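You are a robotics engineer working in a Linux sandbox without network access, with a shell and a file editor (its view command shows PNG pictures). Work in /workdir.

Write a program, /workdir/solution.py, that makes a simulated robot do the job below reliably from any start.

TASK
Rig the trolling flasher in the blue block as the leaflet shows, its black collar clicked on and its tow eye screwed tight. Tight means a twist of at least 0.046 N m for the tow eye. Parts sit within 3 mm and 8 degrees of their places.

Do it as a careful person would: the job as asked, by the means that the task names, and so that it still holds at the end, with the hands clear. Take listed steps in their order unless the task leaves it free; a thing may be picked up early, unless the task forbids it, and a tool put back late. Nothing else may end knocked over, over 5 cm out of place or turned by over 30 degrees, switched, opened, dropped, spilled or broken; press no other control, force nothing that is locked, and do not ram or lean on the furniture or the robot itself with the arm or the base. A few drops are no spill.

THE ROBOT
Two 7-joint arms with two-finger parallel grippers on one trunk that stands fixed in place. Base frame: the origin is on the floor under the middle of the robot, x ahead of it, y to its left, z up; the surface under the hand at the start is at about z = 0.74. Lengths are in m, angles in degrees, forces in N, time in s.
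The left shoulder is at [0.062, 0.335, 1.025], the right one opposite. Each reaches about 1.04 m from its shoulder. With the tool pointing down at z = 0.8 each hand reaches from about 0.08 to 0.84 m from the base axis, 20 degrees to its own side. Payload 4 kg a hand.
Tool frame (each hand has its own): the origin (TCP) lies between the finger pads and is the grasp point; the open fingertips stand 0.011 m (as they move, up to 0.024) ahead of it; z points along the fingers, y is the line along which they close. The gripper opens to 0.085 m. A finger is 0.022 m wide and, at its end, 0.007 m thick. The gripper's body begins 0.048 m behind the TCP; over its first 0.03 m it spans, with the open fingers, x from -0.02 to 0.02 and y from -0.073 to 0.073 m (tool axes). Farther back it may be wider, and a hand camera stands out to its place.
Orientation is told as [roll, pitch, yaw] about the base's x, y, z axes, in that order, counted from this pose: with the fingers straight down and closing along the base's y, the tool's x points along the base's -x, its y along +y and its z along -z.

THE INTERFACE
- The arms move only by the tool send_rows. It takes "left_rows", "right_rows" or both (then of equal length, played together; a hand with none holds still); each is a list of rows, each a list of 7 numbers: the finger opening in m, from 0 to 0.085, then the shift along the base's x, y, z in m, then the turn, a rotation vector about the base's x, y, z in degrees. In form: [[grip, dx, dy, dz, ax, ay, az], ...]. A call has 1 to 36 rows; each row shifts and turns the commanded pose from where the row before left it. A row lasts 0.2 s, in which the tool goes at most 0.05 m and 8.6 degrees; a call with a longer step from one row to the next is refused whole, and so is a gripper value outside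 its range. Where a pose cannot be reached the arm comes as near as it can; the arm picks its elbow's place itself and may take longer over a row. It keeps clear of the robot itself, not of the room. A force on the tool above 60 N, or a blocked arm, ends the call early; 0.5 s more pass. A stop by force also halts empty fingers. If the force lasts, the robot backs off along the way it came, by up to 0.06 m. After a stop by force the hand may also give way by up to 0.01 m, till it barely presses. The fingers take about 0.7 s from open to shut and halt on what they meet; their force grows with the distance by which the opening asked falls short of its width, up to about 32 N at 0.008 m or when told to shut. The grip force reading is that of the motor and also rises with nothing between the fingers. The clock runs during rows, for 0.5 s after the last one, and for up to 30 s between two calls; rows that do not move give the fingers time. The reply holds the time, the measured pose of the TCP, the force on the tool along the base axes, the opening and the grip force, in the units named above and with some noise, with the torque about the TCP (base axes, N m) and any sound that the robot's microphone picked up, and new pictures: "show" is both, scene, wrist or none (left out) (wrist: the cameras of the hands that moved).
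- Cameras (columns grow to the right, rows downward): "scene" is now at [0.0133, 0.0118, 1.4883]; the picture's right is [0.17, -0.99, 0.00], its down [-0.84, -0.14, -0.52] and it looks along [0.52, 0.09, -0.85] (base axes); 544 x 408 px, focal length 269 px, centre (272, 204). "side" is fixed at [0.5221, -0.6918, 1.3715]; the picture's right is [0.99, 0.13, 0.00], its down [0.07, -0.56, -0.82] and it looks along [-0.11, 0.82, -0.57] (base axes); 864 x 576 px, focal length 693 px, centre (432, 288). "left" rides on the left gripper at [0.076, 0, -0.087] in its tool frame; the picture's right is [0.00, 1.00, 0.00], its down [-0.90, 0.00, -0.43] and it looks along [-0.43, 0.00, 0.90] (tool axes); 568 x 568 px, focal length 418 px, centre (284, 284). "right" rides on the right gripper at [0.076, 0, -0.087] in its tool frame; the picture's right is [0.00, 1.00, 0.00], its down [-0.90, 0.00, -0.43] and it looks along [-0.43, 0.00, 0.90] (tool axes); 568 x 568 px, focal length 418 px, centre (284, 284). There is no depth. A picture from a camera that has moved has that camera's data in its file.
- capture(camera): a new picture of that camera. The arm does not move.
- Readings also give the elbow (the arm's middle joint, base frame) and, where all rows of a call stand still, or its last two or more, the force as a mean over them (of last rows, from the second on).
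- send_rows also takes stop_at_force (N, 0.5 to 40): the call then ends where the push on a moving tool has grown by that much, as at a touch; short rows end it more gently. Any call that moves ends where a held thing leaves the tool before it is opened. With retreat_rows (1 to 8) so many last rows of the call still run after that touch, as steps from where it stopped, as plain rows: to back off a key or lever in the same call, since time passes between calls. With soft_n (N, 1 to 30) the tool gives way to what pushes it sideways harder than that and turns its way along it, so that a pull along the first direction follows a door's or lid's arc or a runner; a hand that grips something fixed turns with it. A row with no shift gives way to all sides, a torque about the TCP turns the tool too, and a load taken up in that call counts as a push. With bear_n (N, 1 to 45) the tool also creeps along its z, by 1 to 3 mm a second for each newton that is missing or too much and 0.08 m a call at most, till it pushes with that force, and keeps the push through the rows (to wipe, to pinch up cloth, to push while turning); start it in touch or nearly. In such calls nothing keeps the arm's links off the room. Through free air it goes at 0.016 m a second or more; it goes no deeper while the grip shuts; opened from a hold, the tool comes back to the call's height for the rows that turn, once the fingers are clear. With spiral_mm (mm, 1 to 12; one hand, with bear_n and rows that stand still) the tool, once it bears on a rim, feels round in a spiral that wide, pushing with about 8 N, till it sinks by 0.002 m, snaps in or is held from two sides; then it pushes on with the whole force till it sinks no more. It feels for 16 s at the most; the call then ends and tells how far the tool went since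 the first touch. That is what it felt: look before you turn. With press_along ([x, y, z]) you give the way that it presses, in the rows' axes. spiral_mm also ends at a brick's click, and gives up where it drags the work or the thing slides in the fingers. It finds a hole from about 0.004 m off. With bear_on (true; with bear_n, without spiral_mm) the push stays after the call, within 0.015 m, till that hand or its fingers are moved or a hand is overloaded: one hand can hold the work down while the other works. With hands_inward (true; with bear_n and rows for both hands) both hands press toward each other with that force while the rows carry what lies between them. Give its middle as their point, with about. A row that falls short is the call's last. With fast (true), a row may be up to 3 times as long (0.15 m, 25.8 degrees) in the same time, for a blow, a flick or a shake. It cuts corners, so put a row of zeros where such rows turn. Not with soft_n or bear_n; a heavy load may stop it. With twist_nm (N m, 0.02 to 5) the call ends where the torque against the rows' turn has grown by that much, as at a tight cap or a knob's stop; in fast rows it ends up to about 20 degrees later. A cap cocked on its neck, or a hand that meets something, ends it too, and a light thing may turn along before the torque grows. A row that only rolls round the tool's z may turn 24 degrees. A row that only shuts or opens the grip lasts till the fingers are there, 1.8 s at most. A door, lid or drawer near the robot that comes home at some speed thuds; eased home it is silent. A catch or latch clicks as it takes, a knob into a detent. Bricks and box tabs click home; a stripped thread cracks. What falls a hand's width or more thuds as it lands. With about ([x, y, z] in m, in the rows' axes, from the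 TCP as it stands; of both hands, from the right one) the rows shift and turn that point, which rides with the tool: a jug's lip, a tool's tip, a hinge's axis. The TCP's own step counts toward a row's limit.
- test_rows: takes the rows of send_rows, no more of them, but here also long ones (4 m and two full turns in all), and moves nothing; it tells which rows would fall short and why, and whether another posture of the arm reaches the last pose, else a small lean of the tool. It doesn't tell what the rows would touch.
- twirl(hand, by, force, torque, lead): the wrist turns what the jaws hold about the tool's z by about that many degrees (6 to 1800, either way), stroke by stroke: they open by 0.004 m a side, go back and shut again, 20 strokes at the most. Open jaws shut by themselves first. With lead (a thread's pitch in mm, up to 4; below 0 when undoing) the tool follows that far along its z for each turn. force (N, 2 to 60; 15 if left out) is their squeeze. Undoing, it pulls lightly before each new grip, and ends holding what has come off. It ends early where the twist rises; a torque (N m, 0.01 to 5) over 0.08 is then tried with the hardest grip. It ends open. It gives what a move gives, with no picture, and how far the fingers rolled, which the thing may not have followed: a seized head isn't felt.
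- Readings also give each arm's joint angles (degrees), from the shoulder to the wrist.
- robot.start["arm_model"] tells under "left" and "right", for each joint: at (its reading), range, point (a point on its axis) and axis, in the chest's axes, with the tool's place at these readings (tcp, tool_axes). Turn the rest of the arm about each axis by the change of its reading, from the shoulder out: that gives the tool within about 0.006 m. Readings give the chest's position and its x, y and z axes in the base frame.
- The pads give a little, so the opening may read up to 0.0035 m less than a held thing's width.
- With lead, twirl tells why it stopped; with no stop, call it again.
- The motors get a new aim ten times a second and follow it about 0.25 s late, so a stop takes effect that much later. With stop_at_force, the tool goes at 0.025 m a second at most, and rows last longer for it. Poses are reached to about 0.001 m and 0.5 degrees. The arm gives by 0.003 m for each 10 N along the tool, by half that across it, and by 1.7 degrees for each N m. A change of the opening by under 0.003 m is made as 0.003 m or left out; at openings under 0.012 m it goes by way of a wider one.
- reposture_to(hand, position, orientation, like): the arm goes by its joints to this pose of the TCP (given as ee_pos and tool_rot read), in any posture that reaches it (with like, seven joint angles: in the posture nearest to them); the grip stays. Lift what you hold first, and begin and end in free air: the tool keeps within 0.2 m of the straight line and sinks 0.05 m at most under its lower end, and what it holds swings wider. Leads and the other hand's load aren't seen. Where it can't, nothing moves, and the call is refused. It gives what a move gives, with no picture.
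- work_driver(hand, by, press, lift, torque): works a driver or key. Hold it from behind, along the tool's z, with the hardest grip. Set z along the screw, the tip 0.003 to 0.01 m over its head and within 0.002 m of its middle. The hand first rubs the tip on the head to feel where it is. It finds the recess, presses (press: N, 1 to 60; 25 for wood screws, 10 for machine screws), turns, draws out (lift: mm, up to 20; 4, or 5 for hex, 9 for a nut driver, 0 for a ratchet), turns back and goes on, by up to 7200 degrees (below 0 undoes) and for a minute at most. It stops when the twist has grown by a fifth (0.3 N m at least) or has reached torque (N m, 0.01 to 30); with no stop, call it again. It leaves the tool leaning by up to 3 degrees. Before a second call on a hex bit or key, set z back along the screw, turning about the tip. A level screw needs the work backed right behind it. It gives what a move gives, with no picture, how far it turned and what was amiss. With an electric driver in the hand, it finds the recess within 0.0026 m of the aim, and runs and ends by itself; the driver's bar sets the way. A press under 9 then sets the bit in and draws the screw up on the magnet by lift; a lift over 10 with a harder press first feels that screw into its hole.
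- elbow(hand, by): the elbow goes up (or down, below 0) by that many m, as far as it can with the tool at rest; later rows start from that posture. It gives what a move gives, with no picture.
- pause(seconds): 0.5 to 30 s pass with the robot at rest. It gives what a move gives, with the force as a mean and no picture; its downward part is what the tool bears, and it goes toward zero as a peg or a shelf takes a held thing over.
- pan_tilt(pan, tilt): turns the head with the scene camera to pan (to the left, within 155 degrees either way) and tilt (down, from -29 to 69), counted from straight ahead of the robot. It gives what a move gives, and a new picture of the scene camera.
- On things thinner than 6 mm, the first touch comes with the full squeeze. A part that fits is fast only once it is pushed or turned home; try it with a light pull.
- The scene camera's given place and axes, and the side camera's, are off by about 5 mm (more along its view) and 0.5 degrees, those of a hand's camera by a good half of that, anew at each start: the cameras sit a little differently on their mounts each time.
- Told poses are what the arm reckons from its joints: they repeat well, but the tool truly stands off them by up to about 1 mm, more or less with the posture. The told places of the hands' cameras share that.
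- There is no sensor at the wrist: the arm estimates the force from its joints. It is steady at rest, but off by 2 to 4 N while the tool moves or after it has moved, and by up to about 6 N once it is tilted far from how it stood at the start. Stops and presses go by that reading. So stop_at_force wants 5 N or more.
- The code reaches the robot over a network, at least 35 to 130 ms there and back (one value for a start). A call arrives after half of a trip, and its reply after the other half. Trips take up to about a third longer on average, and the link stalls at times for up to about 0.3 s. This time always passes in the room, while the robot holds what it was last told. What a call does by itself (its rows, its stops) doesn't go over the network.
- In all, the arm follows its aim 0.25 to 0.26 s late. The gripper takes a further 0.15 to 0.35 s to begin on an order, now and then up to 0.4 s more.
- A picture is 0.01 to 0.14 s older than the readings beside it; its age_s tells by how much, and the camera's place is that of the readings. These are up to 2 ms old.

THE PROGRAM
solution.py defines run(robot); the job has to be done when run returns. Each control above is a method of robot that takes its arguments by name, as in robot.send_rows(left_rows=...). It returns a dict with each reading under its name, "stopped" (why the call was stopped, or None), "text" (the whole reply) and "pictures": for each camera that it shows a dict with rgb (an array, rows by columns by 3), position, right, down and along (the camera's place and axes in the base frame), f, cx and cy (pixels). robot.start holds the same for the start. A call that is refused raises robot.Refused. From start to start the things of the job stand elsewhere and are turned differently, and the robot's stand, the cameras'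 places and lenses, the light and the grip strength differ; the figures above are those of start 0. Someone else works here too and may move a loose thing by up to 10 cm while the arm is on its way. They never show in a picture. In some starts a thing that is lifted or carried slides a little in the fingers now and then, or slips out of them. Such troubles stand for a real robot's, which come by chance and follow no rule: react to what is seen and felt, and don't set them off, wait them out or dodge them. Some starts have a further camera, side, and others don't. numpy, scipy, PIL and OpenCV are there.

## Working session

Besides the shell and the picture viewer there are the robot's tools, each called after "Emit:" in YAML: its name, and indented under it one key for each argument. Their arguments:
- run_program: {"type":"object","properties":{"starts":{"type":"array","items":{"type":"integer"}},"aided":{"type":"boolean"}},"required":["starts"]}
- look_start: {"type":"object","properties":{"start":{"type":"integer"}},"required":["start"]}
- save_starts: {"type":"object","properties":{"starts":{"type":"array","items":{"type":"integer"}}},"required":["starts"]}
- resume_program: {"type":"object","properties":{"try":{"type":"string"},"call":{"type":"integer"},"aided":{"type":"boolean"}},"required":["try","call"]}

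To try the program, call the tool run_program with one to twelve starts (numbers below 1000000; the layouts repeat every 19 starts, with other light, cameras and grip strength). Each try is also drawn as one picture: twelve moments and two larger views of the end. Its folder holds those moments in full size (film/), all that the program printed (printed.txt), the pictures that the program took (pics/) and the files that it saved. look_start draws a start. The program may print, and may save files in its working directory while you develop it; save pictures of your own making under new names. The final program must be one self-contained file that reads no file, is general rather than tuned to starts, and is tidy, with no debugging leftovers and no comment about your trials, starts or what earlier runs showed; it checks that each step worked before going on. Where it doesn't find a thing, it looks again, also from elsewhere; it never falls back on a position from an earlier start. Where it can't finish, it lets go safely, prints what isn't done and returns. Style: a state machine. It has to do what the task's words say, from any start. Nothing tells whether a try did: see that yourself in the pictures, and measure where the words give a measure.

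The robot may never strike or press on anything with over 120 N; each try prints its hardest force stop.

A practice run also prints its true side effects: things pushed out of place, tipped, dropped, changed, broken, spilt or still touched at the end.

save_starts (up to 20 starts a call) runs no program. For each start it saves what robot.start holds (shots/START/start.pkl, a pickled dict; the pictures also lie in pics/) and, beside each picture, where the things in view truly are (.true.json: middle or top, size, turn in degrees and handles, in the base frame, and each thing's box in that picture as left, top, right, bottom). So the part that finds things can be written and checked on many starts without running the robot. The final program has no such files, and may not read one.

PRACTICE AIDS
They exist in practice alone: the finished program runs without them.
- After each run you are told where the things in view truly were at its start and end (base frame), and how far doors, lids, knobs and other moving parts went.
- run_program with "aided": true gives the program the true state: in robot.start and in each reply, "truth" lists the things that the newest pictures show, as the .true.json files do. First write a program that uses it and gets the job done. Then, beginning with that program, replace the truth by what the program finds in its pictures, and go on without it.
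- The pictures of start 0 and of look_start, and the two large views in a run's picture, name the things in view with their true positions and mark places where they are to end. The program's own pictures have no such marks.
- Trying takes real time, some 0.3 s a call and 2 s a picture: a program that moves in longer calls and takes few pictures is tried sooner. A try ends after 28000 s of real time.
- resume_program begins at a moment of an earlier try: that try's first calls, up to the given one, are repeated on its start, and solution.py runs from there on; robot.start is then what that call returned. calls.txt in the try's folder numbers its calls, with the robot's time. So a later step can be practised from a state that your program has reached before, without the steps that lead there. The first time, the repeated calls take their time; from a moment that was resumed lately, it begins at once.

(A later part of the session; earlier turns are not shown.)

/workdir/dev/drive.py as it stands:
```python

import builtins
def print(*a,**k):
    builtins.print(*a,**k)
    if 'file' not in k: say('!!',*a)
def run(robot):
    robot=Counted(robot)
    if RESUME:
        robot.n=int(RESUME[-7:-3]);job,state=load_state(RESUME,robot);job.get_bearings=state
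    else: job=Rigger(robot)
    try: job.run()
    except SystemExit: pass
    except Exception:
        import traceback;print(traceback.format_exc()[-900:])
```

```bash
cd /workdir && cat dev/dbg.py dev/d20.py mk.sh; cat /tmp/surv.txt; ps aux | grep python | head
```

```text
# ---- development helpers
import pickle, os, io
np.set_printoptions(precision=4,suppress=True,linewidth=160)
def say(*a):
    print(*a,file=open('log.txt','a'))
def keep(view,name):
    cv2.imwrite(name+'.png',view.rgb[...,::-1])
    pickle.dump(dict(f=view.f,cx=view.centre[0]+.5,cy=view.centre[1]+.5,cam=(view.camera.p,view.camera.R),tool=None if view.tool is None else (view.tool.p,view.tool.R),opening=view.opening),open(name+'.pkl','wb'))
def loadv(name):
    name=name[:-4] if name[-4:] in('.png','.pkl') else name
    d=pickle.load(open(name+'.pkl','rb'));d['rgb']=cv2.imread(name+'.png')[...,::-1].copy()
    return View(d,Pose(*d['cam']),d['tool'] and Pose(*d['tool']),d['opening'])
_n=[0]
def note(tag,thing,prior,share,views):
    _n[0]+=1
    if thing is None:
        say('#%03d'%_n[0],tag,'NOTHING')
        for i,v in enumerate(views): keep(v,'v%03d%s_%s_nothing'%(_n[0],'abcdefghijklmnopqrstuvwxyz'[i],tag))
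        return
    k=thing.kind;h=UP*k.hold
    d='' if prior is None else 'd %s rot %s'%(np.round((thing.pose(h)-prior(h))/MM,1),np.round(np.degrees(rotvec(thing.pose.R@prior.R.T)),1))
    say('#%03d'%_n[0],tag,k.name,np.round(thing.pose(h),4),'lean %.1f yaw %.1f'%(lean(thing.pose.axis),thing.pose.yaw),d,'share %.3f'%share,truth_of(tag,thing))
    for i,v in enumerate(views):
        name='v%03d%s_%s_%s'%(_n[0],'abcdefghijklmnopqrstuvwxyz'[i],tag.replace(' ',''),k.name.replace(' ',''))
        keep(v,name);pickle.dump((k.name,thing.pose.p,thing.pose.R,None if prior is None else (prior.p,prior.R)),open(name+'.fit','wb'))
_T={}
_NAMES={'green rig bead':'green bead','red rig bead':'red bead','rotor leaf':'leaf','flasher shaft':'shaft','star collar':'collar'}
def truth_of(tag,thing):
    try:
        pose=_T['arm'].pose@thing.pose if tag in('held','slid') else thing.pose
        name='shaft' if thing.kind.name=='rod' else thing.kind.name
        m=pose(KINDS[name].shape.middle)
        c=[t for t in _T.get('truth') or [] if _NAMES.get(t['name'],t['name'])==name and 'centre' in t]
        if not c or tag=='survey': return ''
        t=min(c,key=lambda t:norm(m-t['centre']))
        return 'TRUE err %s tilt %s yaw %s'%(np.round((m-t['centre'])/MM,1),t.get('tilt'),t.get('yaw'))
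    except Exception as e: return repr(e)
def log(a,tag='',tgt=None):
    r=a.reply;n=a.name;_T['arm']=a
    say('   ',tag,n[0],'t',r['t'],np.round(a.pose.p,4),np.round(hand_angles(a.pose.R)).astype(int),'F',r[n+'_force'],'o',r[n+'_opening'],'' if tgt is None else np.round((a.pose.p-tgt.p)*1000,1),(r.get('stopped') or '')[:40],extra(r))
def extra(r):
    return ' | '.join(l for l in r.get('text','').splitlines() if not l.startswith(('t:','left_','right_','chest','head pan','stopped','hardest')) and 'joints allow' not in l)[:200]
class Counted:
    def __init__(s,robot,n=0): s._r=robot;s.n=n;s.start=robot.start;s.Refused=robot.Refused
    def __getattr__(s,k):
        f=getattr(s._r,k)
        def g(**kw):
            try: r=f(**kw)
            except s.Refused as e:
                say('    [REFUSED %s]'%k,str(e)[:300],{a:np.round(b,2).tolist() if isinstance(b,list) else b for a,b in kw.items() if 'rows' not in a});raise
            s.n+=1
            if r.get('pictures') and r.get('truth'):
                _T['truth']=r['truth'];pickle.dump((s.n,r['t'],r['truth']),open('truth.log','ab'))
            if k in('send_rows','reposture_to','elbow','twirl'):
                pickle.dump((s.n,k,kw,{a:b for a,b in r.items() if a not in('pictures','truth')}),open('moves.log','ab'))
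                if r['stopped'] and 'as much as was asked' not in r['stopped']: say('    [STOP %d]'%s.n,r['stopped'][:200],r['left_elbow'],r['right_elbow'])
                if 'heard' in r['text']: say('    [%d t=%s]'%(s.n,r['t']),[l for l in r['text'].splitlines() if 'heard' in l])
            return r
        return g
_SHAPES=lambda:{**{k:v for k,v in globals().items() if isinstance(v,Shape)},**{'stand%d'%i:v for i,v in enumerate(STANDS.values())}}
class _P(pickle.Pickler):
    def persistent_id(s,o):
        if isinstance(o,Counted): return ('robot',)
        if isinstance(o,Kind) and o.name in KINDS: return ('kind',o.name)
        if isinstance(o,Shape):
            for k,v in _SHAPES().items():
                if v is o: return ('s',k)
        if isinstance(o,type) and globals().get(o.__name__) is o: return ('g',o.__name__)
def checkpoint(job,state):
    if state is None: return
    job._state=state.__name__;job._n=_n[0]
    for a in job.arms: a.reply={k:v for k,v in a.reply.items() if k not in('pictures','truth','arm_model')}
    _P(open('ck_%04d.st'%job.robot.n,'wb')).dump(job)
    say('== ck',job.robot.n,state.__name__,len(job.rig),job.part and job.part.kind.name,'t',max(a.reply['t'] for a in job.arms))
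    if len(job.rig)>=UNTIL: raise SystemExit
def load_state(path,robot):
    class U(pickle.Unpickler):
        def persistent_load(s,i): return robot if i[0]=='robot' else KINDS[i[1]] if i[0]=='kind' else _SHAPES()[i[1]] if i[0]=='s' else globals()[i[1]]
    job=U(open(path,'rb')).load();_n[0]=job._n
    return job,getattr(job,job._state)
UNTIL=99

import builtins
def print(*a,**k):
    builtins.print(*a,**k)
    if 'file' not in k: say('!!',*a)
FULL=list(ORDER)
class Trial(Rigger):
    def next_part(self):
        if len(self.rig)==6 and ORDER[6]!='tow eye': ORDER.insert(6,ORDER.pop())
        if len(self.rig)>=7: return self.drops
        return super().next_part()
    def drops(self):
        self.dropping=True;self.troubles=self.handlings=0
        if not hasattr(self,'todo'):
            self.todo=[t for t in self.bench.loose if t.stands]
            self.kept=[t for t in self.todo if t.shape is LEAF][0];self.todo.remove(self.kept);self.todo.sort(key=lambda t:t.shape is not LEAF)
        if not self.todo: return self.after
        self.part=self.todo.pop(0);return self.approach
    def recover(self):
        if getattr(self,'dropping',0):
            self.arm.load=None;self.arm.set_grip(.05);self.leave(self.arm);return self.drops
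        return super().recover()
    def place(self):
        return self.drop if getattr(self,'dropping',0) else super().place()
    def drop(self):
        a=self.arm;rng=np.random.default_rng(int(a.reply['t']*10));h=rng.choice([.04,.08,.15,.25])
        for _ in range(20):
            s=rng.uniform(0,.8);p=a.aim.p*(1-s)+self.block.pose.p*s;goal=Pose(at_height(p,self.source.p[2]+h),a.aim.R)
            if self.clear(a,[goal],.03) and self.go(a,goal): break
        where=(a.pose@a.held)(self.part.shape.middle);a.load=None;a.grip=OPEN;a.heard=''
        a.move(a.aim.shifted([*rng.normal(0,.008,2),.03]),step=.008,rest=5)
        say('DROP',self.part.kind.name,h,where);self.bench.loose.remove(self.part)
        self.robot.capture(camera='scene')
        return self.drops
    def after(self):
        V=self.sweep(0);T=[]
        for i,v in enumerate(V): keep(v,'s%d'%i)
        for a in self.arms: self.park(a)
        from_log=[];f=open('truth.log','rb')
        while True:
            try: from_log.append(pickle.load(f))
            except EOFError: break
        for _,_,tr in from_log[-len(V):]: T+=[t for t in tr if not any(t['name']==u['name'] and norm(np.array(t['centre'])-u['centre'])<.002 for u in T)]
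        self.T=T;pickle.dump((T,len(V)),open('after.pkl','wb'))
        for t in T: say('AFTER',t['name'],t['centre'],t['yaw'],t['tilt'])
        return self.flats
    def flats(self):
        F=[t for t in self.T if t['name']=='rotor leaf' and abs(t['tilt']-90)<2 and .757<t['centre'][2]<.761];a=self.arm=self.arms[0];self.part=self.kept
        k0=int(a.reply['t'])
        for k,t in enumerate(F):
            kind=(k+k0)%3;c=at_height(t['centre'],BOARD_Z);tilt=(0,25,0)[kind];op=(.04,.04,.025)[kind];a.set_grip(op)
            for az in sorted([t['yaw']+(90 if kind<2 else 0),t['yaw']+(-90 if kind<2 else 180)],key=lambda z:abs(wrap(z))):
                pose=pinching(c,hand(az,tilt),np.array([-PAD_HALF*(tilt>0),0,fingertip(op)]))
                if self.clear(a,[pose.shifted(UP*z) for z in (.004,.04)],.002) and self.go(a,pose.shifted(UP*.03),[pose]): break
            else: continue
            a.settle(pose.shifted(UP*.008));a.slide(-UP*.012,step=.001,stop_at_force=6);log(a,'FLAT %d touch'%kind,pose)
            if kind<2:
                a.set_grip(.025,rest=4);log(a,'closed',pose);v=a.look(a.aim.shifted(UP*.03),step=.005);log(a,'lifted',pose)
                a.move(pose.shifted(UP*.006));a.set_grip(op)
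            else:
                d=unit((self.bench.board.p-c)*[1,0,0])*.04
                a.move(a.aim.shifted(d),step=.003,bear_n=6);log(a,'slid %s'%d,pose);v=a.look(a.aim.shifted(UP*.03),step=.005)
            keep(v,'flat%d_%d'%(kind,k));say(t['centre'],t['yaw'],[(u['centre'],u['yaw'],u['tilt']) for u in _T['truth'] if u['name']=='rotor leaf'])
            a.slide(UP*.03)
        L=self.kept;pose=pinching(L.pose(UP*.05),hand(90,0),np.array([0,0,fingertip(.03)-.008]));a.set_grip(.05)
        if self.go(a,pose.shifted(UP*.06),[pose]):
            a.move(pose,step=.01);a.set_grip(0,rest=6);log(a,'EDGE');keep(a.look(),'edge');a.set_grip(.05);a.slide(UP*.06)
        return None
def run(robot):
    robot=Counted(robot);job=Trial(robot)
    try: job.run()
    except SystemExit: pass
    except Exception:
        import traceback;print(traceback.format_exc()[-900:])
#!/bin/bash
# usage: mk.sh [UNTIL] [RESUME file]
cd /workdir
(cat src/*.py dev/dbg.py; echo "UNTIL=${1:-99};RESUME='${2:+/workdir/$2}'"; cat ${DRIVE:-dev/drive.py}) > solution.py
python3 -c "exec(open('/workdir/solution.py').read())"
== 0 True 41 0.57 0.71 0.85 0.77 0.74 0.67 0.84 0.83 0.75 0.72 0.83 0.79 0.76 0.81 0.70 0.69 0.59 0.63 0.80 0.81 | 0.00 0.00 0.00 0.49 0.08 0.23 0.14 0.21 0.24 0.15 0.12 0.14 0.30
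agent    21157  0.0  0.0   4320  2656 ?        S    05:05   0:00 grep python
```

```bash
cd /workdir && ls runs/020_start37 | head -30; cut -c1-200 runs/020_start37/log.txt | tail -50
```

```text
calls.txt
ck_0000.st
ck_0017.st
ck_0021.st
ck_0026.st
ck_0040.st
ck_0042.st
ck_0048.st
ck_0053.st
ck_0060.st
ck_0064.st
ck_0066.st
ck_0069.st
ck_0076.st
ck_0090.st
ck_0094.st
ck_0096.st
ck_0101.st
ck_0109.st
ck_0117.st
ck_0121.st
ck_0123.st
ck_0127.st
ck_0133.st
ck_0141.st
ck_0146.st
ck_0148.st
ck_0151.st
ck_0156.st
ck_0163.st
#100 survey tow eye [0.4065 0.1489 0.7644] lean 0.0 yaw 89.3  share 0.106 
#101 survey nose cone [ 0.3398 -0.16    0.7618] lean 0.0 yaw -0.0  share 0.896 
#102 survey leaf hood [ 0.3117 -0.2713  0.7723] lean 0.0 yaw -5.2  share 0.873 
#103 survey leaf carrier [0.5417 0.227  0.7853] lean 0.0 yaw 62.5  share 0.787 
#104 survey red bead [ 0.4118 -0.0629  0.7636] lean 0.0 yaw -2.3  share 0.711 
#105 survey red bead [0.3881 0.3528 0.7634] lean 0.0 yaw -1.6  share 0.668 
#106 survey green bead [0.2937 0.3186 0.7634] lean 0.0 yaw -0.0  share 0.885 
#107 survey core tube [ 0.5249 -0.0647  0.7702] lean 0.0 yaw -1.1  share 0.797 
#108 survey leaf [0.4138 0.1677 0.8344] lean 0.0 yaw 1.1  share 0.330 
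#109 survey leaf [0.4135 0.1646 0.8341] lean 0.0 yaw -2.9  share 0.354 
#110 survey leaf [0.3934 0.1118 0.8342] lean 0.0 yaw 91.3  share 0.346 
#111 survey leaf [0.4118 0.1596 0.8344] lean 0.0 yaw 2.7  share 0.344 
#112 survey tow eye [0.2089 0.1874 0.7462] lean 88.7 yaw 79.6  share 0.456 
#113 survey nose cone [ 0.3397 -0.16    0.7616] lean 0.0 yaw -0.1  share 0.836 
== ck 284 next_part 6 tow eye t 700.5
== ck 284 approach 6 tow eye t 700.5
#114 located tow eye [0.2437 0.1591 0.7459] lean 86.3 yaw 138.8 d [ 34.8 -28.2  -0.3] rot [61.3 63.   6.9] share 0.266 
!! Step 7: the tow eye is not where it was.
== ck 289 recover 6 tow eye t 737.5
== ck 290 survey 6 tow eye t 740.5
#115 survey leaf hood [ 0.3119 -0.2711  0.7722] lean 0.0 yaw -2.6  share 0.873 
#116 survey leaf carrier [0.5418 0.227  0.7859] lean 0.0 yaw 62.6  share 0.795 
#117 survey red bead [ 0.4119 -0.0628  0.7638] lean 0.0 yaw -0.1  share 0.710 
#118 survey red bead [0.3883 0.3526 0.7637] lean 0.0 yaw -0.1  share 0.694 
#119 survey green bead [0.2936 0.3186 0.7635] lean 0.0 yaw -0.0  share 0.902 
#120 survey core tube [ 0.5249 -0.065   0.7706] lean 0.0 yaw -0.1  share 0.777 
#121 survey leaf [0.412  0.1625 0.834 ] lean 0.0 yaw -1.7  share 0.352 
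#122 survey leaf [0.4051 0.1559 0.8344] lean 0.0 yaw 1.2  share 0.385 
#123 survey leaf [0.3944 0.1263 0.8337] lean 0.0 yaw 91.2  share 0.391 
#124 survey leaf [0.3937 0.1471 0.833 ] lean 0.0 yaw -3.4  share 0.341 
#125 survey tow eye [0.409  0.0108 0.7644] lean 90.0 yaw 139.9  share 0.131 
#126 survey nose cone [0.437  0.1195 0.7665] lean 118.5 yaw -105.6  share 0.495 
#127 survey leaf hood [ 0.3117 -0.2712  0.7723] lean 0.0 yaw -4.5  share 0.861 
#128 survey leaf carrier [0.5418 0.2271 0.7857] lean 0.0 yaw 62.5  share 0.790 
#129 survey red bead [ 0.4118 -0.0629  0.7638] lean 0.0 yaw -2.1  share 0.705 
#130 survey red bead [0.3881 0.3528 0.7638] lean 0.0 yaw -1.8  share 0.692 
#131 survey green bead [0.2938 0.3187 0.7638] lean 0.0 yaw -0.0  share 0.883 
#132 survey core tube [ 0.5248 -0.065   0.7704] lean 0.0 yaw -5.3  share 0.773 
#133 survey leaf [0.4137 0.1644 0.8337] lean 0.0 yaw -3.3  share 0.336 
#134 survey leaf [0.3941 0.1062 0.8339] lean 0.0 yaw 87.1  share 0.342 
#135 survey leaf [0.3913 0.1055 0.8339] lean 0.0 yaw 90.4  share 0.299 
#136 survey leaf [0.3913 0.1055 0.8339] lean 0.0 yaw 90.4  share 0.299 
#137 survey tow eye [0.231  0.2074 0.747 ] lean 0.0 yaw -1.8  share 0.550 
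#138 survey nose cone [0.437  0.1195 0.7663] lean 118.9 yaw -106.0  share 0.488 
== ck 330 next_part 6 tow eye t 841.5
== ck 330 approach 6 tow eye t 841.5
#139 located tow eye [0.2098 0.2156 0.7473] lean 0.0 yaw 47.2 d [-21.2   8.3   0.4] rot [ 0. -0. 49.] share 0.097 
!! Step 7: the tow eye is not where it was.
== ck 335 finish 6 tow eye t 879.7
!! Not done: tow eye, red bead, leaf carrier, core tube, leaf, leaf, leaf, leaf, leaf hood, red bead, nose cone, green bead.
```

```bash
cd /workdir && grep -n -v "survey " runs/020_start37/log.txt | cut -c1-230 | sed -n 60,140p
```

```text
81:== ck 101 approach 3 star bush t 282.9
82:== ck 101 take 3 star bush t 282.9
83:    shut r t 296.3 [0.3475 0.2074 0.7822] [90 52] F [1.6, 0.0, 0.0] o 0.0254 [0.1 0.2 0.2]  
84:#042 slid star bush [-0.0088 -0.      0.0212] lean 128.3 yaw 90.1 d [-0.1 -0.   0.1] rot [0.  0.4 0.1] share 0.743 TRUE err [-0.8 -0.3 -0.1] tilt 0 yaw 19.0
85:#043 held star bush [-0.0088 -0.      0.0212] lean 128.3 yaw 90.1 d [-0.1 -0.   0.1] rot [0.1 0.4 0.1] share 0.735 TRUE err [-0.8 -0.3 -0.1] tilt 0 yaw 19.0
86:== ck 109 thread 3 star bush t 298.1
87:#044 shaft rod [0.4797 0.0598 0.9863] lean 1.4 yaw 90.0 d [ 4.9 -1.3 -0.1] rot [0.3 1.3 0. ] share 0.945 TRUE err [0.2 0.4 1.9] tilt 1 yaw -90.0
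88:#045 slid star bush [-0.0088 -0.      0.0213] lean 128.1 yaw 90.1 d [-0.1  0.   0.1] rot [-0.  -0.2 -0. ] share 0.773 TRUE err [0.2 0.  0.7] tilt 1 yaw 9.0
89:#046 held star bush [-0.0088 -0.      0.0212] lean 128.1 yaw 90.1 d [-0.1  0.   0.1] rot [-0.  -0.2 -0.1] share 0.768 TRUE err [0.2 0.  0.7] tilt 1 yaw 9.0
90:    settled r t 308.5 [0.4787 0.0482 1.0151] [80 52] F [1.0, -0.5, -0.3] o 0.0254 [ 0.1 -0.3  0.3]  
91:    lowered to 209.0: 0.0 short r t 311.7 [0.4785 0.0482 0.9969] [80 52] F [0.9, -0.5, -1.1] o 0.0254   
92:#047 entered star bush [0.4801 0.0594 0.9769] lean 1.4 yaw -10.2  share 0.000 TRUE err [ 0.2 -0.7 -0.6] tilt 1 yaw 9.0
93:== ck 117 seat 3 star bush t 312.7
94:    lowered to 69.0: 0.4 short r t 319.1 [0.4755 0.0491 0.8573] [80 52] F [0.4, -0.8, -0.1] o 0.0254   
95:    lowered to 46.0: 3.4 short r t 324.8 [0.4748 0.0493 0.8372] [80 52] F [0.7, -0.6, 0.5] o 0.0254  stopped in row 20 (right hand): the forc 
96:== ck 121 draw_back 3 star bush t 326.4
97:#048 rigged star bush [0.4759 0.0601 0.8175] lean 1.5 yaw -10.2 d [-0.2 -0.6 -1.4] rot [ 0.4 -0.1 -0.2] share 0.806 TRUE err [-1.   0.1  0. ] tilt 1 yaw 8.0
98:== ck 123 next_part 4 star bush t 329.1
99:== ck 123 approach 4 disc star t 329.1
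100:#049 located disc star [0.4898 0.3503 0.7777] lean 0.4 yaw 0.2 d [-0.1  0.2 -0. ] rot [ 0.2 -0.3  0.1] share 0.685 TRUE err [-0.2  0.3 -1.5] tilt 0 yaw -90.0
101:== ck 127 approach 4 disc star t 349.1
102:== ck 127 take 4 disc star t 349.1
103:    shut l t 357.7 [0.4893 0.3569 0.7926] [-90  52] F [2.9, 3.2, 4.3] o 0.0605 [-0.4 -0.4  0.9]  
104:#050 slid disc star [-0.0078  0.0001  0.0153] lean 132.8 yaw -90.2 d [-0.2  0.1  0.9] rot [ 0.1  4.9 -0.1] share 0.713 TRUE err [-0.3  0.1 -2.2] tilt 0 yaw -90.0
105:#051 held disc star [-0.0076 -0.      0.0143] lean 129.7 yaw -89.7 d [ 0.1 -0.  -0.1] rot [0.5 1.8 0.4] share 0.695 TRUE err [-0.2  0.8 -1.4] tilt 0 yaw -90.0
106:== ck 133 thread 4 disc star t 359.5
107:#052 shaft rod [0.4793 0.0607 0.9863] lean 1.2 yaw 90.0 d [ 4.5 -0.4 -0. ] rot [ 0.1  1.2 -0. ] share 0.892 TRUE err [-0.   0.9  1.9] tilt 1 yaw -90.0
108:#053 slid disc star [-0.0073  0.0001  0.015 ] lean 127.1 yaw -90.0 d [0.3 0.1 0.8] rot [-0.3 -2.6 -0.3] share 0.832 TRUE err [-0.4  0.3 -1.9] tilt 3 yaw -90.0
109:#054 held disc star [-0.0073  0.0001  0.015 ] lean 127.1 yaw -90.0 d [0.3 0.1 0.8] rot [-0.3 -2.6 -0.3] share 0.832 TRUE err [-0.4  0.3 -1.9] tilt 3 yaw -90.0
110:    settled l t 368.9 [0.4802 0.0679 1.0059] [-90  53] F [1.4, 2.1, 0.7] o 0.0605 [ 0.1 -0.3  0.1]  
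111:    lowered to 209.0: -0.0 short l t 372.1 [0.4799 0.0679 0.9878] [-90  53] F [0.3, 2.5, 1.4] o 0.0605   
112:#055 entered disc star [0.4795 0.0603 0.9729] lean 1.3 yaw -0.2  share 0.000 TRUE err [-0.5 -0.7 -1.3] tilt 2 yaw -90.0
113:== ck 141 seat 4 disc star t 373.1
114:    lowered to 77.2: -0.7 short l t 379.1 [0.4779 0.0683 0.8553] [-90  53] F [3.5, 1.8, -0.5] o 0.0605   
115:    lowered to 54.2: 2.1 short l t 386.4 [0.4771 0.0684 0.8351] [-90  53] F [3.4, 0.9, 6.0] o 0.0605   
116:== ck 146 draw_back 4 disc star t 388.4
117:#056 rigged disc star [0.4765 0.0613 0.8224] lean 2.1 yaw -0.1 d [ 0.4  0.4 -0.8] rot [-1.7 -0.2  0.3] share 0.754 TRUE err [-0.5  0.3  1.2] tilt 1 yaw -90.0
118:== ck 148 next_part 5 disc star t 391.2
119:== ck 148 approach 5 collar t 391.2
120:#057 located collar [0.4117 0.3003 0.7629] lean 0.0 yaw 4.3 d [0.3 0.5 0.1] rot [0.  0.  4.3] share 0.762 
121:== ck 151 approach 5 collar t 397.5
122:== ck 151 take 5 collar t 397.5
123:    shut l t 405.9 [0.4103 0.3118 0.7826] [-86  52] F [3.1, 3.2, 2.6] o 0.0257 [-0.6 -0.  -0.4]  
124:#058 slid collar [-0.0086  0.      0.0208] lean 128.8 yaw -90.0 d [-0.1  0.  -0.4] rot [0.  0.9 0. ] share 0.927 
125:#059 held collar [-0.0086  0.      0.0209] lean 128.6 yaw -90.0 d [-0.1  0.  -0.4] rot [0.  0.7 0. ] share 0.928 
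126:== ck 156 thread 5 collar t 407.6
127:#060 shaft rod [0.4795 0.0607 0.9863] lean 1.2 yaw 90.0 d [ 4.6 -0.4 -0.1] rot [ 0.1  1.2 -0. ] share 0.949 TRUE err [0.  0.9 1.9] tilt 1 yaw -90.0
128:#061 slid collar [-0.0086  0.      0.0208] lean 128.4 yaw -89.8 d [ 0.  0. -0.] rot [ 0.1 -0.2  0.2] share 0.894 
129:#062 held collar [-0.0086  0.      0.0209] lean 128.4 yaw -89.8 d [-0.  0.  0.] rot [ 0.1 -0.2  0.1] share 0.895 
130:    settled l t 416.4 [0.4782 0.0715 1.0142] [-80  51] F [1.3, 2.3, 0.3] o 0.0257 [-0.2  0.1 -0.1]  
131:    lowered to 209.0: 0.3 short l t 419.4 [0.4787 0.0713 0.9966] [-80  51] F [3.1, 1.2, -0.6] o 0.0257   
132:#063 entered collar [0.4802 0.0606 0.9768] lean 1.1 yaw 9.9  share 0.000 
133:== ck 163 seat 5 collar t 420.3
134:    lowered to 78.4: 1.0 short l t 426.3 [0.4763 0.0712 0.8667] [-80  51] F [0.9, 1.3, 2.4] o 0.0257   
135:    lowered to 55.4: 5.3 short l t 433.8 [0.475  0.0711 0.8481] [-80  51] F [1.7, 2.9, 3.0] o 0.0257  stopped in row 16 (left hand): the force 
136:    [168 t=435.9] ['heard: snap']
137:    pushed 18 l t 435.9 [0.4754 0.0714 0.8465] [-80  52] F [0.3, 2.4, 17.7] o 0.0254   heard: snap
138:== ck 169 draw_back 5 collar t 438.0
139:#064 rigged collar [0.4762 0.0608 0.8282] lean 1.0 yaw 9.5 d [ 0.  -0.2  0.3] rot [ 0.4  0.1 -0.1] share 0.689 
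140:== ck 171 next_part 6 collar t 440.7
141:== ck 171 approach 6 tow eye t 440.7
142:#065 located tow eye [ 0.4018 -0.1413  0.7644] lean 89.8 yaw -100.4 d [-0.   0.   0.2] rot [-3.  -1.2  3.6] share 0.762 
143:== ck 178 approach 6 tow eye t 468.6
144:== ck 178 take 6 tow eye t 468.6
145:    shut l t 480.9 [ 0.3902 -0.139   0.7821] [-10  52] F [1.7, -0.7, 1.7] o 0.0133 [-0.2  0.2 -0.2]  
146:#066 slid tow eye [-0.0071  0.0002  0.0193] lean 150.3 yaw 88.4 d [-0.4  0.2 -1. ] rot [ 0.6 -8.1 -0.4] share 0.741 
147:#067 held tow eye [-0.0071  0.0002  0.0193] lean 150.3 yaw 88.4 d [-0.4  0.2 -1. ] rot [ 0.6 -8.1 -0.4] share 0.741 
148:== ck 184 set_down 6 tow eye t 482.6
149:    set down l t 504.3 [0.3654 0.1568 0.7852] [-30 -14] F [1.5, 1.5, 0.3] o 0.0133 [ 0.1 -0.5  1.2] stopped in row 12 (left hand): the force 
150:== ck 193 approach 6 tow eye t 507.2
151:#068 located tow eye [0.3609 0.1602 0.7648] lean 0.0 yaw 89.0 d [ 6.7 -2.8 -0.2] rot [  -0.     0.  -152.1] share 0.674 
152:== ck 196 approach 6 tow eye t 512.6
153:== ck 196 take 6 tow eye t 512.6
154:    shut l t 525.8 [0.3613 0.1599 0.7846] [-31   0] F [2.9, 1.4, 2.5] o 0.0129 [ 0.4 -0.3 -0.5]  
155:#069 slid tow eye [-0.0016  0.      0.0201] lean 179.0 yaw -119.9 d [-1.3  0.   0.4] rot [-0.1  0.7  0.1] share 0.710 
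156:#070 held tow eye [-0.0016  0.      0.0201] lean 179.0 yaw -119.9 d [-1.3  0.   0.4] rot [-0.1  0.7  0.1] share 0.710 
157:== ck 203 start_eye 6 tow eye t 527.6
158:#071 shaft rod [0.4796 0.0603 0.9863] lean 1.3 yaw 90.0 d [ 4.7 -0.8 -0.1] rot [0.2 1.3 0. ] share 0.927 TRUE err [0.1 0.7 1.9] tilt 1 yaw -90.0
159:#072 slid tow eye [-0.0027 -0.      0.0218] lean 177.7 yaw -119.8 d [-1.  -0.   1.6] rot [-0.1  1.4  0. ] share 0.673 
160:#073 held tow eye [-0.0018  0.      0.0204] lean 179.0 yaw -119.8 d [-0.1 -0.   0.2] rot [0.1 0.1 0.1] share 0.625 
161:    lowered to 215.0: 1.9 short l t 541.1 [0.4818 0.059  1.0075] [-33  -1] F [0.3, 2.7, 3.5] o 0.0129   
```

```bash
cd /workdir && sed -n 161,200p runs/020_start37/log.txt | cut -c1-260; cat dev/show.py; cat dev/mv.py
```

```text
    lowered to 215.0: 1.9 short l t 541.1 [0.4818 0.059  1.0075] [-33  -1] F [0.3, 2.7, 3.5] o 0.0129   
#074 ontip tow eye [0.4798 0.06   0.9872] lean 0.8 yaw 86.3  share 0.000 
!! Step 7: the tow eye does not sit on the shaft's tip.
== ck 212 recover 6 tow eye t 542.0
== ck 213 start_eye 6 tow eye t 543.2
#075 shaft rod [0.4805 0.0681 0.9862] lean 2.4 yaw 90.0 d [ 5.7  7.1 -0.2] rot [-1.9  1.5  0. ] share 0.252 TRUE err [ 28.6  33.4 -19.2] tilt 2 yaw -90.0
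!! Step 7: the shaft's tip is not to be seen.
== ck 216 recover 6 tow eye t 546.4
== ck 217 start_eye 6 tow eye t 547.2
#076 shaft rod [0.4809 0.0672 0.9862] lean 2.3 yaw 90.0 d [ 6.1  6.2 -0.2] rot [-1.7  1.6 -0. ] share 0.267 TRUE err [ 29.7  32.  -19.2] tilt 2 yaw -90.0
!! Step 7: the shaft's tip is not to be seen.
== ck 220 recover 6 tow eye t 550.6
== ck 221 set_down 6 tow eye t 551.4
    [223 t=556.5] ['heard: pop']
!! Step 7: the tow eye slipped from the fingers.
== ck 223 recover 6 tow eye t 556.5
== ck 225 survey 6 tow eye t 559.9
#077 survey leaf hood [ 0.3118 -0.2711  0.7731] lean 0.0 yaw -5.8  share 0.835 
#078 survey leaf carrier [0.5419 0.2269 0.7852] lean 0.0 yaw 62.5  share 0.783 
#079 survey red bead [0.3881 0.353  0.7635] lean 0.0 yaw -0.1  share 0.685 
#080 survey red bead [ 0.4117 -0.0631  0.764 ] lean 0.0 yaw -0.1  share 0.696 
#081 survey green bead [0.294  0.3189 0.7639] lean 0.0 yaw -0.0  share 0.878 
#082 survey core tube [ 0.5247 -0.0649  0.7704] lean 0.0 yaw -1.2  share 0.764 
#083 survey leaf [0.3807 0.1273 0.8351] lean 0.0 yaw 1.1  share 0.361 
#084 survey leaf [0.3943 0.1493 0.8337] lean 0.0 yaw 93.2  share 0.343 
#085 survey leaf [0.3959 0.1554 0.8337] lean 0.0 yaw -3.2  share 0.355 
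#086 survey leaf [0.3774 0.1239 0.8337] lean 0.0 yaw -2.6  share 0.333 
#087 survey tow eye [0.2298 0.2148 0.7471] lean 0.0 yaw 134.9  share 0.563 
#088 survey nose cone [ 0.3399 -0.16    0.7623] lean 0.0 yaw -0.0  share 0.912 
== ck 242 next_part 6 tow eye t 593.6
== ck 242 approach 6 tow eye t 593.6
#089 located tow eye [0.2298 0.2131 0.7471] lean 0.0 yaw 131.8 d [-0.  -1.6 -0. ] rot [-0.   0.  -3.1] share 0.010 
!! Step 7: the tow eye is not where it was.
== ck 246 recover 6 tow eye t 617.9
== ck 247 survey 6 tow eye t 619.2
#090 survey leaf hood [ 0.3121 -0.2713  0.773 ] lean 0.0 yaw -4.0  share 0.887 
#091 survey leaf carrier [0.5417 0.2269 0.7854] lean 0.0 yaw 62.6  share 0.780 
#092 survey red bead [ 0.4118 -0.063   0.7637] lean 0.0 yaw -0.1  share 0.713 
#093 survey red bead [0.3882 0.3527 0.7635] lean 0.0 yaw -0.1  share 0.664 
#094 survey green bead [0.2938 0.3185 0.7632] lean 0.0 yaw -0.0  share 0.896 
"""show.py RUN glob... : overlays of noted fits"""
exec(open('/workdir/dev/env.py').read())
import argparse
a=argparse.ArgumentParser();a.add_argument('run');a.add_argument('pats',nargs='+');a.add_argument('-c',type=int,default=6);a.add_argument('-s',type=int,default=300);a.add_argument('-f',action='store_true');a.add_argument('-z',type=float,default=1)
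a.add_argument('-n',type=int,default=99);a=a.parse_args();r,_,st=a.run.partition(':');ds=[d for x in (st.split(',') if st else ['*']) for d in sorted(glob.glob('/workdir/runs/%s_start%s'%(r.zfill(3),x)))]
fs=[f for d in ds for f in sorted({f for p in a.pats for f in glob.glob(d+'/v*%s*.fit'%p)})[:a.n]];ims=[]
for f in fs:
    n,p,R,_=pickle.load(open(f,'rb'));v=loadv(f[:-4]);P=Pose(p,R)
    if '_held_' in f: v=v.in_hand()
    sh=Shape(Rod(150,222.5)) if n=='rod' else KINDS[n].shape
    if a.f:
        im=v.rgb.copy()
        for u in seen_edges(sh,P,v)[1]: cv2.circle(im,tuple(np.round(u*16).astype(int)),10,(0,255,255),-1,cv2.LINE_AA,4)
        im=cv2.resize(im,(a.s,a.s),interpolation=cv2.INTER_AREA)
    else:
        if n=='rod': sh.middle=UP*.21;sh.radius=.02
        im=overlay(v,sh,P,s=a.s,half=int(a.z*(min(260,sh.radius*v.f/v.camera.local(P(sh.middle))[2]*1.25)+8)))
    cv2.putText(im,f.split('_start')[1].split('/')[0]+' '+os.path.basename(f)[1:-4],(2,12),0,.42,(255,255,0),1,cv2.LINE_AA);ims.append(im)
mont(ims,'/tmp/m.png',a.c)
import pickle,sys,numpy as np
def moves(run):
    f=open('/workdir/runs/%s/moves.log'%run,'rb');out=[]
    while True:
        try: out.append(pickle.load(f))
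        except EOFError: return out
def show(run,a,b):
    for n,k,kw,r in moves(run):
        if a<=n<=b:
            h=kw.get('hand') or ('left' if 'left_rows' in kw else 'right')
            rows=kw.get(h+'_rows');d=''
            if rows:
                rows=np.array(rows);d='n%d g%.4f d%s r%s'%(len(rows),rows[-1,0],np.round(rows[:,1:4].sum(0)*1000,1),np.round(rows[:,4:].sum(0),0))
            o={a:b for a,b in kw.items() if a not in(h+'_rows','hand','position','orientation','like','show')}
            ex=' | '.join(l for l in r.get('text','').splitlines() if not l.startswith(('t:','left_','right_','chest','head pan','stopped','hardest')) and 'joints allow' not in l)[:100]
            print(n,k[:4],h[0],r['t'],d,o or '',r[h+'_ee_pos'],'F',r[h+'_force'],'o',r[h+'_opening'],'f',r[h+'_finger_force'],(r['stopped'] or '')[:60],ex)
if __name__=='__main__': show(sys.argv[1],int(sys.argv[2]),int(sys.argv[3]))
```

```bash
cd /workdir && for s in 31 32 33 34 35 39 40 41 42; do echo "--- $s"; grep -E "lowered to 215|twirl|tight|pushed|snap|!!|STOP|REFUSED" runs/020_start$s/log.txt | cut -c1-210 | awk '/twirl/{n++; last=$0; if(n==1)print; if($0~/torque|broke|REFUSED/)print n": "$0; next}{print}' | head -16; done
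```

```text
--- 31
!! Step 5: the red bead is not between the fingers.
    pushed 18 r t 697.2 [0.4724 0.0496 0.8484] [80 54] F [5.0, -2.5, 18.4] o 0.0253   
    [266 t=699.6] ['heard: snap']
    pushed 30 r t 699.6 [0.4736 0.0506 0.8467] [80 54] F [4.1, -4.1, 30.4] o 0.0253   heard: snap
    lowered to 215.0: 4.4 short l t 804.9 [0.4756 0.0617 1.0083] [-34   0] F [-0.8, -2.4, -0.6] o 0.0128  stopped in row 13 (left hand): the force 
== ck 309 tighten 6 tow eye t 806.0
    twirl l t 826.1 [0.4755 0.0622 1.0078] [-93   1] F [0.1, 0.5, -2.1] o 0.0196   fingers rolled: 240.0 | strokes: 3
    [STOP 318] the twist at the wrist rose to the torque asked for [0.269, 0.3051, 1.3889] [0.0601, -0.3361, 1.4462]
    [STOP 319] the twist at the wrist rose to the torque asked for [0.2729, 0.308, 1.387] [0.0601, -0.3361, 1.4462]
#110 tight tow eye [0.4751 0.0616 0.9849] lean 0.3 yaw 89.9  share 0.003 
!! Traceback (most recent call last):
--- 32
    [STOP 75] stopped (right hand): the held thing left the tool; the commanded pose is now the measured one [0.0599, 0.3349, 1.446] [0.2729, -0.21, 1.367]
!! Step 2: the keel weight slipped from the fingers.
    [270 t=749.2] ['heard: snap']
    pushed 18 l t 749.2 [ 0.4262 -0.0292  0.8445] [-90  53] F [-2.9, 4.2, 17.9] o 0.0252   heard: snap
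    lowered to 215.0: 7.4 short r t 848.4 [ 0.425  -0.0405  1.0108] [39  0] F [0.3, 1.3, 1.1] o 0.0129  stopped in row 10 (right hand): the forc 
== ck 312 tighten 6 tow eye t 849.4
    twirl r t 870.6 [ 0.4241 -0.0401  1.0109] [-21   0] F [0.9, 0.9, -1.1] o 0.0197   fingers rolled: 240.0 | strokes: 3
    [STOP 322] the twist at the wrist rose to the torque asked for [0.061, 0.335, 1.446] [0.185, -0.225, 1.4131]
    [STOP 323] the twist at the wrist rose to the torque asked for [0.061, 0.335, 1.446] [0.1831, -0.224, 1.4131]
#121 tight tow eye [ 0.4251 -0.0403  0.9841] lean 0.2 yaw 90.0  share 0.003 
    [STOP 335] stopped in row 5 (right hand): the held thing left the tool; the commanded pose is now the measured one [0.061, 0.335, 1.446] [0.257, -0.31, 1.396]
!! Step 8: the leaf slipped from the fingers.
!! Traceback (most recent call last):
--- 33
    pushed 18 l t 570.6 [ 0.4266 -0.0786  0.8469] [-90  55] F [-1.1, 0.4, 17.6] o 0.0256   
    [224 t=573.0] ['heard: snap']
    pushed 30 l t 573.0 [ 0.4268 -0.0797  0.8448] [-90  56] F [-1.8, 1.8, 29.1] o 0.0256   heard: snap
    lowered to 215.0: 4.8 short l t 675.9 [ 0.426  -0.0895  1.0097] [-50   0] F [-0.3, -0.2, 2.0] o 0.0128  stopped in row 13 (left hand): the force 
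== ck 269 tighten 6 tow eye t 677.0
    twirl l t 697.2 [ 0.4259 -0.0884  1.009 ] [-110    1] F [0.1, 0.6, 0.5] o 0.0195   fingers rolled: 240.0 | strokes: 3
    [STOP 279] the twist at the wrist rose to the torque asked for [0.2469, 0.1711, 1.3672] [0.0601, -0.3348, 1.4459]
    [STOP 280] the twist at the wrist rose to the torque asked for [0.249, 0.173, 1.366] [0.0601, -0.3348, 1.4459]
#081 tight tow eye [ 0.4256 -0.0897  0.986 ] lean 0.4 yaw 90.0  share 0.003 
!! Traceback (most recent call last):
--- 34
    [201 t=514.0] ['heard: snap']
    pushed 18 r t 514.0 [ 0.5696 -0.1001  0.846 ] [60 57] F [0.6, -1.8, 17.6] o 0.0253   heard: snap
    lowered to 215.0: 4.0 short r t 630.9 [ 0.5744 -0.0894  1.0097] [25  0] F [1.7, -0.7, 5.2] o 0.0128   
== ck 242 tighten 6 tow eye t 632.0
    twirl r t 652.2 [ 0.5737 -0.088   1.0094] [-34   0] F [1.5, -1.3, -0.8] o 0.0196   fingers rolled: 240.0 | strokes: 3
    [STOP 252] the twist at the wrist rose to the torque asked for [0.06, 0.3351, 1.4459] [0.2991, -0.2352, 1.358]
    [STOP 253] the twist at the wrist rose to the torque asked for [0.06, 0.3351, 1.4459] [0.297, -0.2319, 1.3581]
#081 tight tow eye [ 0.5746 -0.0895  0.9866] lean 0.5 yaw 89.9  share 0.003 
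!! Traceback (most recent call last):
--- 35
    [176 t=481.2] ['heard: snap']
    pushed 18 l t 481.2 [ 0.427  -0.0287  0.8466] [-90  54] F [-1.2, 2.3, 17.9] o 0.0252   heard: snap
    lowered to 215.0: 4.5 short l t 573.1 [ 0.4313 -0.039   1.0093] [-46   0] F [-0.1, -1.0, 5.6] o 0.0129   
== ck 212 tighten 6 tow eye t 574.4
    twirl l t 594.8 [ 0.4313 -0.0385  1.0081] [-105    0] F [-1.0, -0.2, -1.7] o 0.0196   fingers rolled: 240.0 | strokes: 3
    [STOP 222] the twist at the wrist rose to the torque asked for [0.241, 0.2019, 1.382] [0.0621, -0.3349, 1.446]
    [STOP 223] the twist at the wrist rose to the torque asked for [0.2431, 0.2031, 1.3809] [0.0621, -0.3349, 1.446]
#075 tight tow eye [ 0.4304 -0.0395  0.9859] lean 1.5 yaw 90.0  share 0.003 
!! Traceback (most recent call last):
--- 39
    [169 t=443.6] ['heard: snap']
    pushed 18 l t 443.6 [0.5111 0.0107 0.8449] [ 0 55] F [1.7, 0.4, 18.0] o 0.0252   heard: snap
    lowered to 215.0: 2.8 short l t 577.5 [0.5215 0.0091 1.008 ] [-35   0] F [-1.4, -0.4, 2.8] o 0.0127  stopped in row 12 (left hand): the force 
== ck 216 tighten 6 tow eye t 578.6
    twirl l t 598.9 [0.5215 0.0101 1.0076] [-95  -1] F [-0.7, 0.3, 1.7] o 0.02   fingers rolled: 240.0 | strokes: 3
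    [STOP 226] the twist at the wrist rose to the torque asked for [0.275, 0.206, 1.3649] [0.0598, -0.335, 1.4459]
    [STOP 227] the twist at the wrist rose to the torque asked for [0.2771, 0.21, 1.365] [0.0598, -0.335, 1.4459]
#075 tight tow eye [0.5211 0.0097 0.9862] lean 0.8 yaw 90.4  share 0.000 
!! Traceback (most recent call last):
--- 40
    pushed 18 l t 415.6 [ 0.525  -0.029   0.8476] [-70  55] F [-3.0, 1.8, 18.8] o 0.0256   
    [176 t=417.8] ['heard: snap']
    pushed 30 l t 417.8 [ 0.5253 -0.0293  0.8457] [-70  56] F [-4.8, 3.3, 29.4] o 0.0256   heard: snap
    lowered to 215.0: 4.1 short r t 512.5 [ 0.525  -0.0391  1.0096] [32  0] F [0.4, -0.2, 0.1] o 0.0128  stopped in row 13 (right hand): the forc 
== ck 217 tighten 6 tow eye t 513.5
    twirl r t 533.6 [ 0.5248 -0.0398  1.0092] [-28   0] F [0.7, 0.5, -2.2] o 0.0196   fingers rolled: 240.0 | strokes: 3
    [STOP 226] the twist at the wrist rose to the torque asked for [0.06, 0.3349, 1.4459] [0.284, -0.2231, 1.3639]
    [STOP 227] the twist at the wrist rose to the torque asked for [0.06, 0.3349, 1.4459] [0.282, -0.2201, 1.365]
#075 tight tow eye [ 0.5255 -0.0397  0.9861] lean 0.4 yaw 90.0  share 0.005 
!! Traceback (most recent call last):
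--- 41
    [219 t=543.4] ['heard: snap']
    pushed 18 l t 543.4 [ 0.5226 -0.0793  0.8466] [-80  54] F [-2.9, 1.4, 18.1] o 0.026   heard: snap
    lowered to 215.0: 3.8 short r t 669.4 [ 0.523  -0.0901  1.009 ] [28  0] F [-0.7, 0.1, 3.7] o 0.0128  stopped in row 12 (right hand): the forc 
== ck 275 tighten 6 tow eye t 670.4
    twirl r t 691.1 [ 0.5222 -0.0904  1.0092] [-32   0] F [-0.8, 0.5, 4.2] o 0.0208   fingers rolled: 240.0 | strokes: 3
    [STOP 284] the twist at the wrist rose to the torque asked for [0.0611, 0.335, 1.4459] [0.2389, -0.2, 1.383]
    [STOP 285] the twist at the wrist rose to the torque asked for [0.0611, 0.335, 1.4459] [0.2341, -0.201, 1.3859]
#084 tight tow eye [ 0.523  -0.0896  0.9865] lean 0.5 yaw 90.2  share -0.004 
!! Traceback (most recent call last):
--- 42
    [178 t=427.0] ['heard: snap']
    pushed 18 l t 427.0 [ 0.4244 -0.0787  0.8482] [-90  53] F [-0.9, 3.0, 17.4] o 0.026   heard: snap
    lowered to 215.0: 7.7 short r t 536.1 [ 0.4243 -0.0892  1.0095] [34  0] F [-1.1, -0.6, 0.6] o 0.0127  stopped in row 11 (right hand): the forc 
== ck 225 tighten 6 tow eye t 537.1
    twirl r t 558.8 [ 0.4238 -0.0905  1.0093] [-27   0] F [-1.2, -2.0, 0.0] o 0.0196   fingers rolled: 240.0 | strokes: 3
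    [STOP 235] the twist at the wrist rose to the torque asked for [0.06, 0.335, 1.446] [0.1769, -0.2429, 1.4201]
    [STOP 236] the twist at the wrist rose to the torque asked for [0.06, 0.335, 1.446] [0.176, -0.2421, 1.42]
#076 tight tow eye [ 0.4247 -0.089   0.9833] lean 0.2 yaw 89.8  share 0.004 
!! Traceback (most recent call last):
```

```bash
cd /workdir
for d in runs/019_start* runs/020_start*; do grep -H -B1 "slipped" $d/log.txt | grep -v "^--" | cut -c1-170; done; for s in 36 38; do echo "--- $s"; grep -v "survey " runs/020_start$s/log.txt | grep -B3 -A2 -E '!!|STOP' | cut -c1-220 | head -60; done
```

```text
runs/019_start19/log.txt-    [STOP 98] stopped (left hand): the held thing left the tool; the commanded pose is now the measured one [0.2451, 0.134, 1.348] [0.0591, -0.33
runs/019_start19/log.txt:!! Step 2: the keel weight slipped from the fingers.
runs/019_start19/log.txt-    [368 t=862.4] ['heard: thud']
runs/019_start19/log.txt:!! Step 9: the core tube slipped from the fingers.
runs/019_start20/log.txt-    [STOP 216] stopped (left hand): the held thing left the tool; the commanded pose is now the measured one [0.1889, 0.3178, 1.425] [0.0611, -0.
runs/019_start20/log.txt:!! Step 5: the disc star slipped from the fingers.
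runs/019_start22/log.txt-    [STOP 565] stopped (right hand): the held thing left the tool; the commanded pose is now the measured one [0.06, 0.3351, 1.4459] [0.2461, -0.
runs/019_start22/log.txt:!! Step 15: the red bead slipped from the fingers.
runs/019_start25/log.txt-    [114 t=374.8] ['heard: thud']
runs/019_start25/log.txt:!! Step 2: the keel weight slipped from the fingers.
runs/019_start27/log.txt-    [259 t=657.0] ['heard: thud']
runs/019_start27/log.txt:!! Step 3: the green bead slipped from the fingers.
runs/019_start27/log.txt-    [550 t=1362.7] ['heard: thud']
runs/019_start27/log.txt:!! Step 11: the leaf slipped from the fingers.
runs/019_start28/log.txt-    [STOP 431] stopped in row 1 (right hand): the held thing left the tool; the commanded pose is now the measured one [0.0611, 0.3348, 1.446] [0
runs/019_start28/log.txt:!! Step 13: the leaf slipped from the fingers.
runs/019_start30/log.txt-    [STOP 125] stopped in row 5 (right hand): the held thing left the tool; the commanded pose is now the measured one [0.0601, 0.3351, 1.446] [0
runs/019_start30/log.txt:!! Step 5: the disc star slipped from the fingers.
runs/020_start32/log.txt-    [75 t=255.9] ['heard: thud']
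runs/020_start32/log.txt:!! Step 2: the keel weight slipped from the fingers.
runs/020_start32/log.txt-    [STOP 335] stopped in row 5 (right hand): the held thing left the tool; the commanded pose is now the measured one [0.061, 0.335, 1.446] [0.2
runs/020_start32/log.txt:!! Step 8: the leaf slipped from the fingers.
runs/020_start37/log.txt-    [223 t=556.5] ['heard: pop']
runs/020_start37/log.txt:!! Step 7: the tow eye slipped from the fingers.
--- 36
== ck 59 draw_back 0 shaft t 161.1
#044 rigged shaft [0.4745 0.0116 0.8083] lean 0.2 yaw 92.0 d [ 0.6 -0.1 -0.9] rot [-0.1  0.1  1.5] share 0.709 TRUE err [-0.5  1.8  0.8] tilt 0 yaw -90.0
== ck 61 next_part 1 shaft t 164.3
!! Step 2: the keel weight is not to be seen.
== ck 61 recover 1 shaft t 164.3
== ck 97 next_part 1 shaft t 284.9
!! Step 2: the keel weight is not to be seen.
== ck 97 recover 1 shaft t 284.9
== ck 136 next_part 1 shaft t 429.4
!! Step 2: the keel weight is not to be seen.
== ck 136 recover 1 shaft t 429.4
== ck 171 next_part 1 shaft t 577.6
--
#152 held keel weight [-0.0075  0.      0.0178] lean 142.0 yaw 179.9 d [0.3 0.  0.2] rot [-0.1  0.3  0.1] share 0.952 TRUE err [-0.6  0.6 -0.5] tilt 91 yaw -15.0
== ck 198 thread 1 keel weight t 678.4
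== ck 198 set_down 1 keel weight t 678.4
    [STOP 203] stopped in row 13 (left hand): the force on the tool passed its limit at 60 N (the readings are from after the stop); the commanded pose is now the measured one [0.2699, 0.159, 1.3461] [0.0619, -0.3349, 1.
    set down l t 694.4 [0.3892 0.1183 0.7839] [-82 -14] F [-0.4, -1.4, -0.3] o 0.0179 [-0.3 -1.   0.1] stopped in row 13 (left hand): the force stops so far: 1, the hardest at 60 N
== ck 205 approach 1 keel weight t 697.7
--
#181 slid disc star [-0.0097 -0.0001  0.0174] lean 135.0 yaw -89.9 d [-2.4 -0.1  3. ] rot [-0.4  2.9 -0.1] share 0.643 TRUE err [-0.1  0.4 -7.2] tilt 5 yaw -90.0
#182 held disc star [-0.0088  0.      0.0154] lean 136.7 yaw -89.7 d [-1.5  0.1  1.1] rot [0.1 4.6 0.1] share 0.757 TRUE err [-0.2  1.2 -5.2] tilt 5 yaw -90.0
== ck 290 put_back 4 disc star t 919.8
!! Step 5: the left arm finds no way.
== ck 290 recover 4 disc star t 919.8
== ck 290 thread 4 disc star t 919.8
== ck 290 put_back 4 disc star t 919.8
!! Step 5: the left arm finds no way.
== ck 290 recover 4 disc star t 919.8
== ck 290 thread 4 disc star t 919.8
== ck 290 put_back 4 disc star t 919.8
!! Step 5: the left arm finds no way.
== ck 290 recover 4 disc star t 919.8
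== ck 290 put_back 4 disc star t 919.8
!! Step 5: the left arm finds no way.
== ck 290 recover 4 disc star t 919.8
== ck 290 thread 4 disc star t 919.8
== ck 290 put_back 4 disc star t 919.8
!! Step 5: the left arm finds no way.
== ck 290 recover 4 disc star t 919.8
== ck 290 thread 4 disc star t 919.8
== ck 290 put_back 4 disc star t 919.8
!! Step 5: the left arm finds no way.
== ck 290 recover 4 disc star t 919.8
== ck 290 put_back 4 disc star t 919.8
!! Step 5: the left arm finds no way.
== ck 290 finish 4 disc star t 919.8
!! Not done: disc star, collar, red bead, leaf carrier, core tube, leaf, leaf, leaf, leaf, leaf hood, red bead, nose cone, green bead, tow eye.
--- 38
#053 slid disc star [-0.0099 -0.      0.0167] lean 137.5 yaw -90.2 d [-1.6 -0.   1.2] rot [-0.5  5.2 -0.3] share 0.785 TRUE err [-1.7 -0.9 -4.6] tilt 6 yaw -1.0
#054 held disc star [-0.0097 -0.      0.0165] lean 136.9 yaw -90.1 d [-1.4 -0.   1.1] rot [-0.4  4.6 -0.3] share 0.796 TRUE err [-1.7 -0.9 -4.4] tilt 6 yaw -1.0
== ck 140 put_back 4 disc star t 351.6
!! Step 5: the left arm finds no way.
== ck 140 recover 4 disc star t 351.6
== ck 140 thread 4 disc star t 351.6
== ck 140 put_back 4 disc star t 351.6
!! Step 5: the left arm finds no way.
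== ck 140 recover 4 disc star t 351.6
== ck 140 thread 4 disc star t 351.6
== ck 140 put_back 4 disc star t 351.6
!! Step 5: the left arm finds no way.
== ck 140 recover 4 disc star t 351.6
== ck 140 put_back 4 disc star t 351.6
!! Step 5: the left arm finds no way.
== ck 140 recover 4 disc star t 351.6
== ck 140 thread 4 disc star t 351.6
== ck 140 put_back 4 disc star t 351.6
!! Step 5: the left arm finds no way.
== ck 140 recover 4 disc star t 351.6
== ck 140 thread 4 disc star t 351.6
== ck 140 put_back 4 disc star t 351.6
!! Step 5: the left arm finds no way.
== ck 140 recover 4 disc star t 351.6
== ck 140 put_back 4 disc star t 351.6
!! Step 5: the left arm finds no way.
== ck 140 finish 4 disc star t 351.6
!! Not done: disc star, collar, red bead, leaf carrier, core tube, leaf, leaf, leaf, leaf, leaf hood, red bead, nose cone, green bead, tow eye.
```

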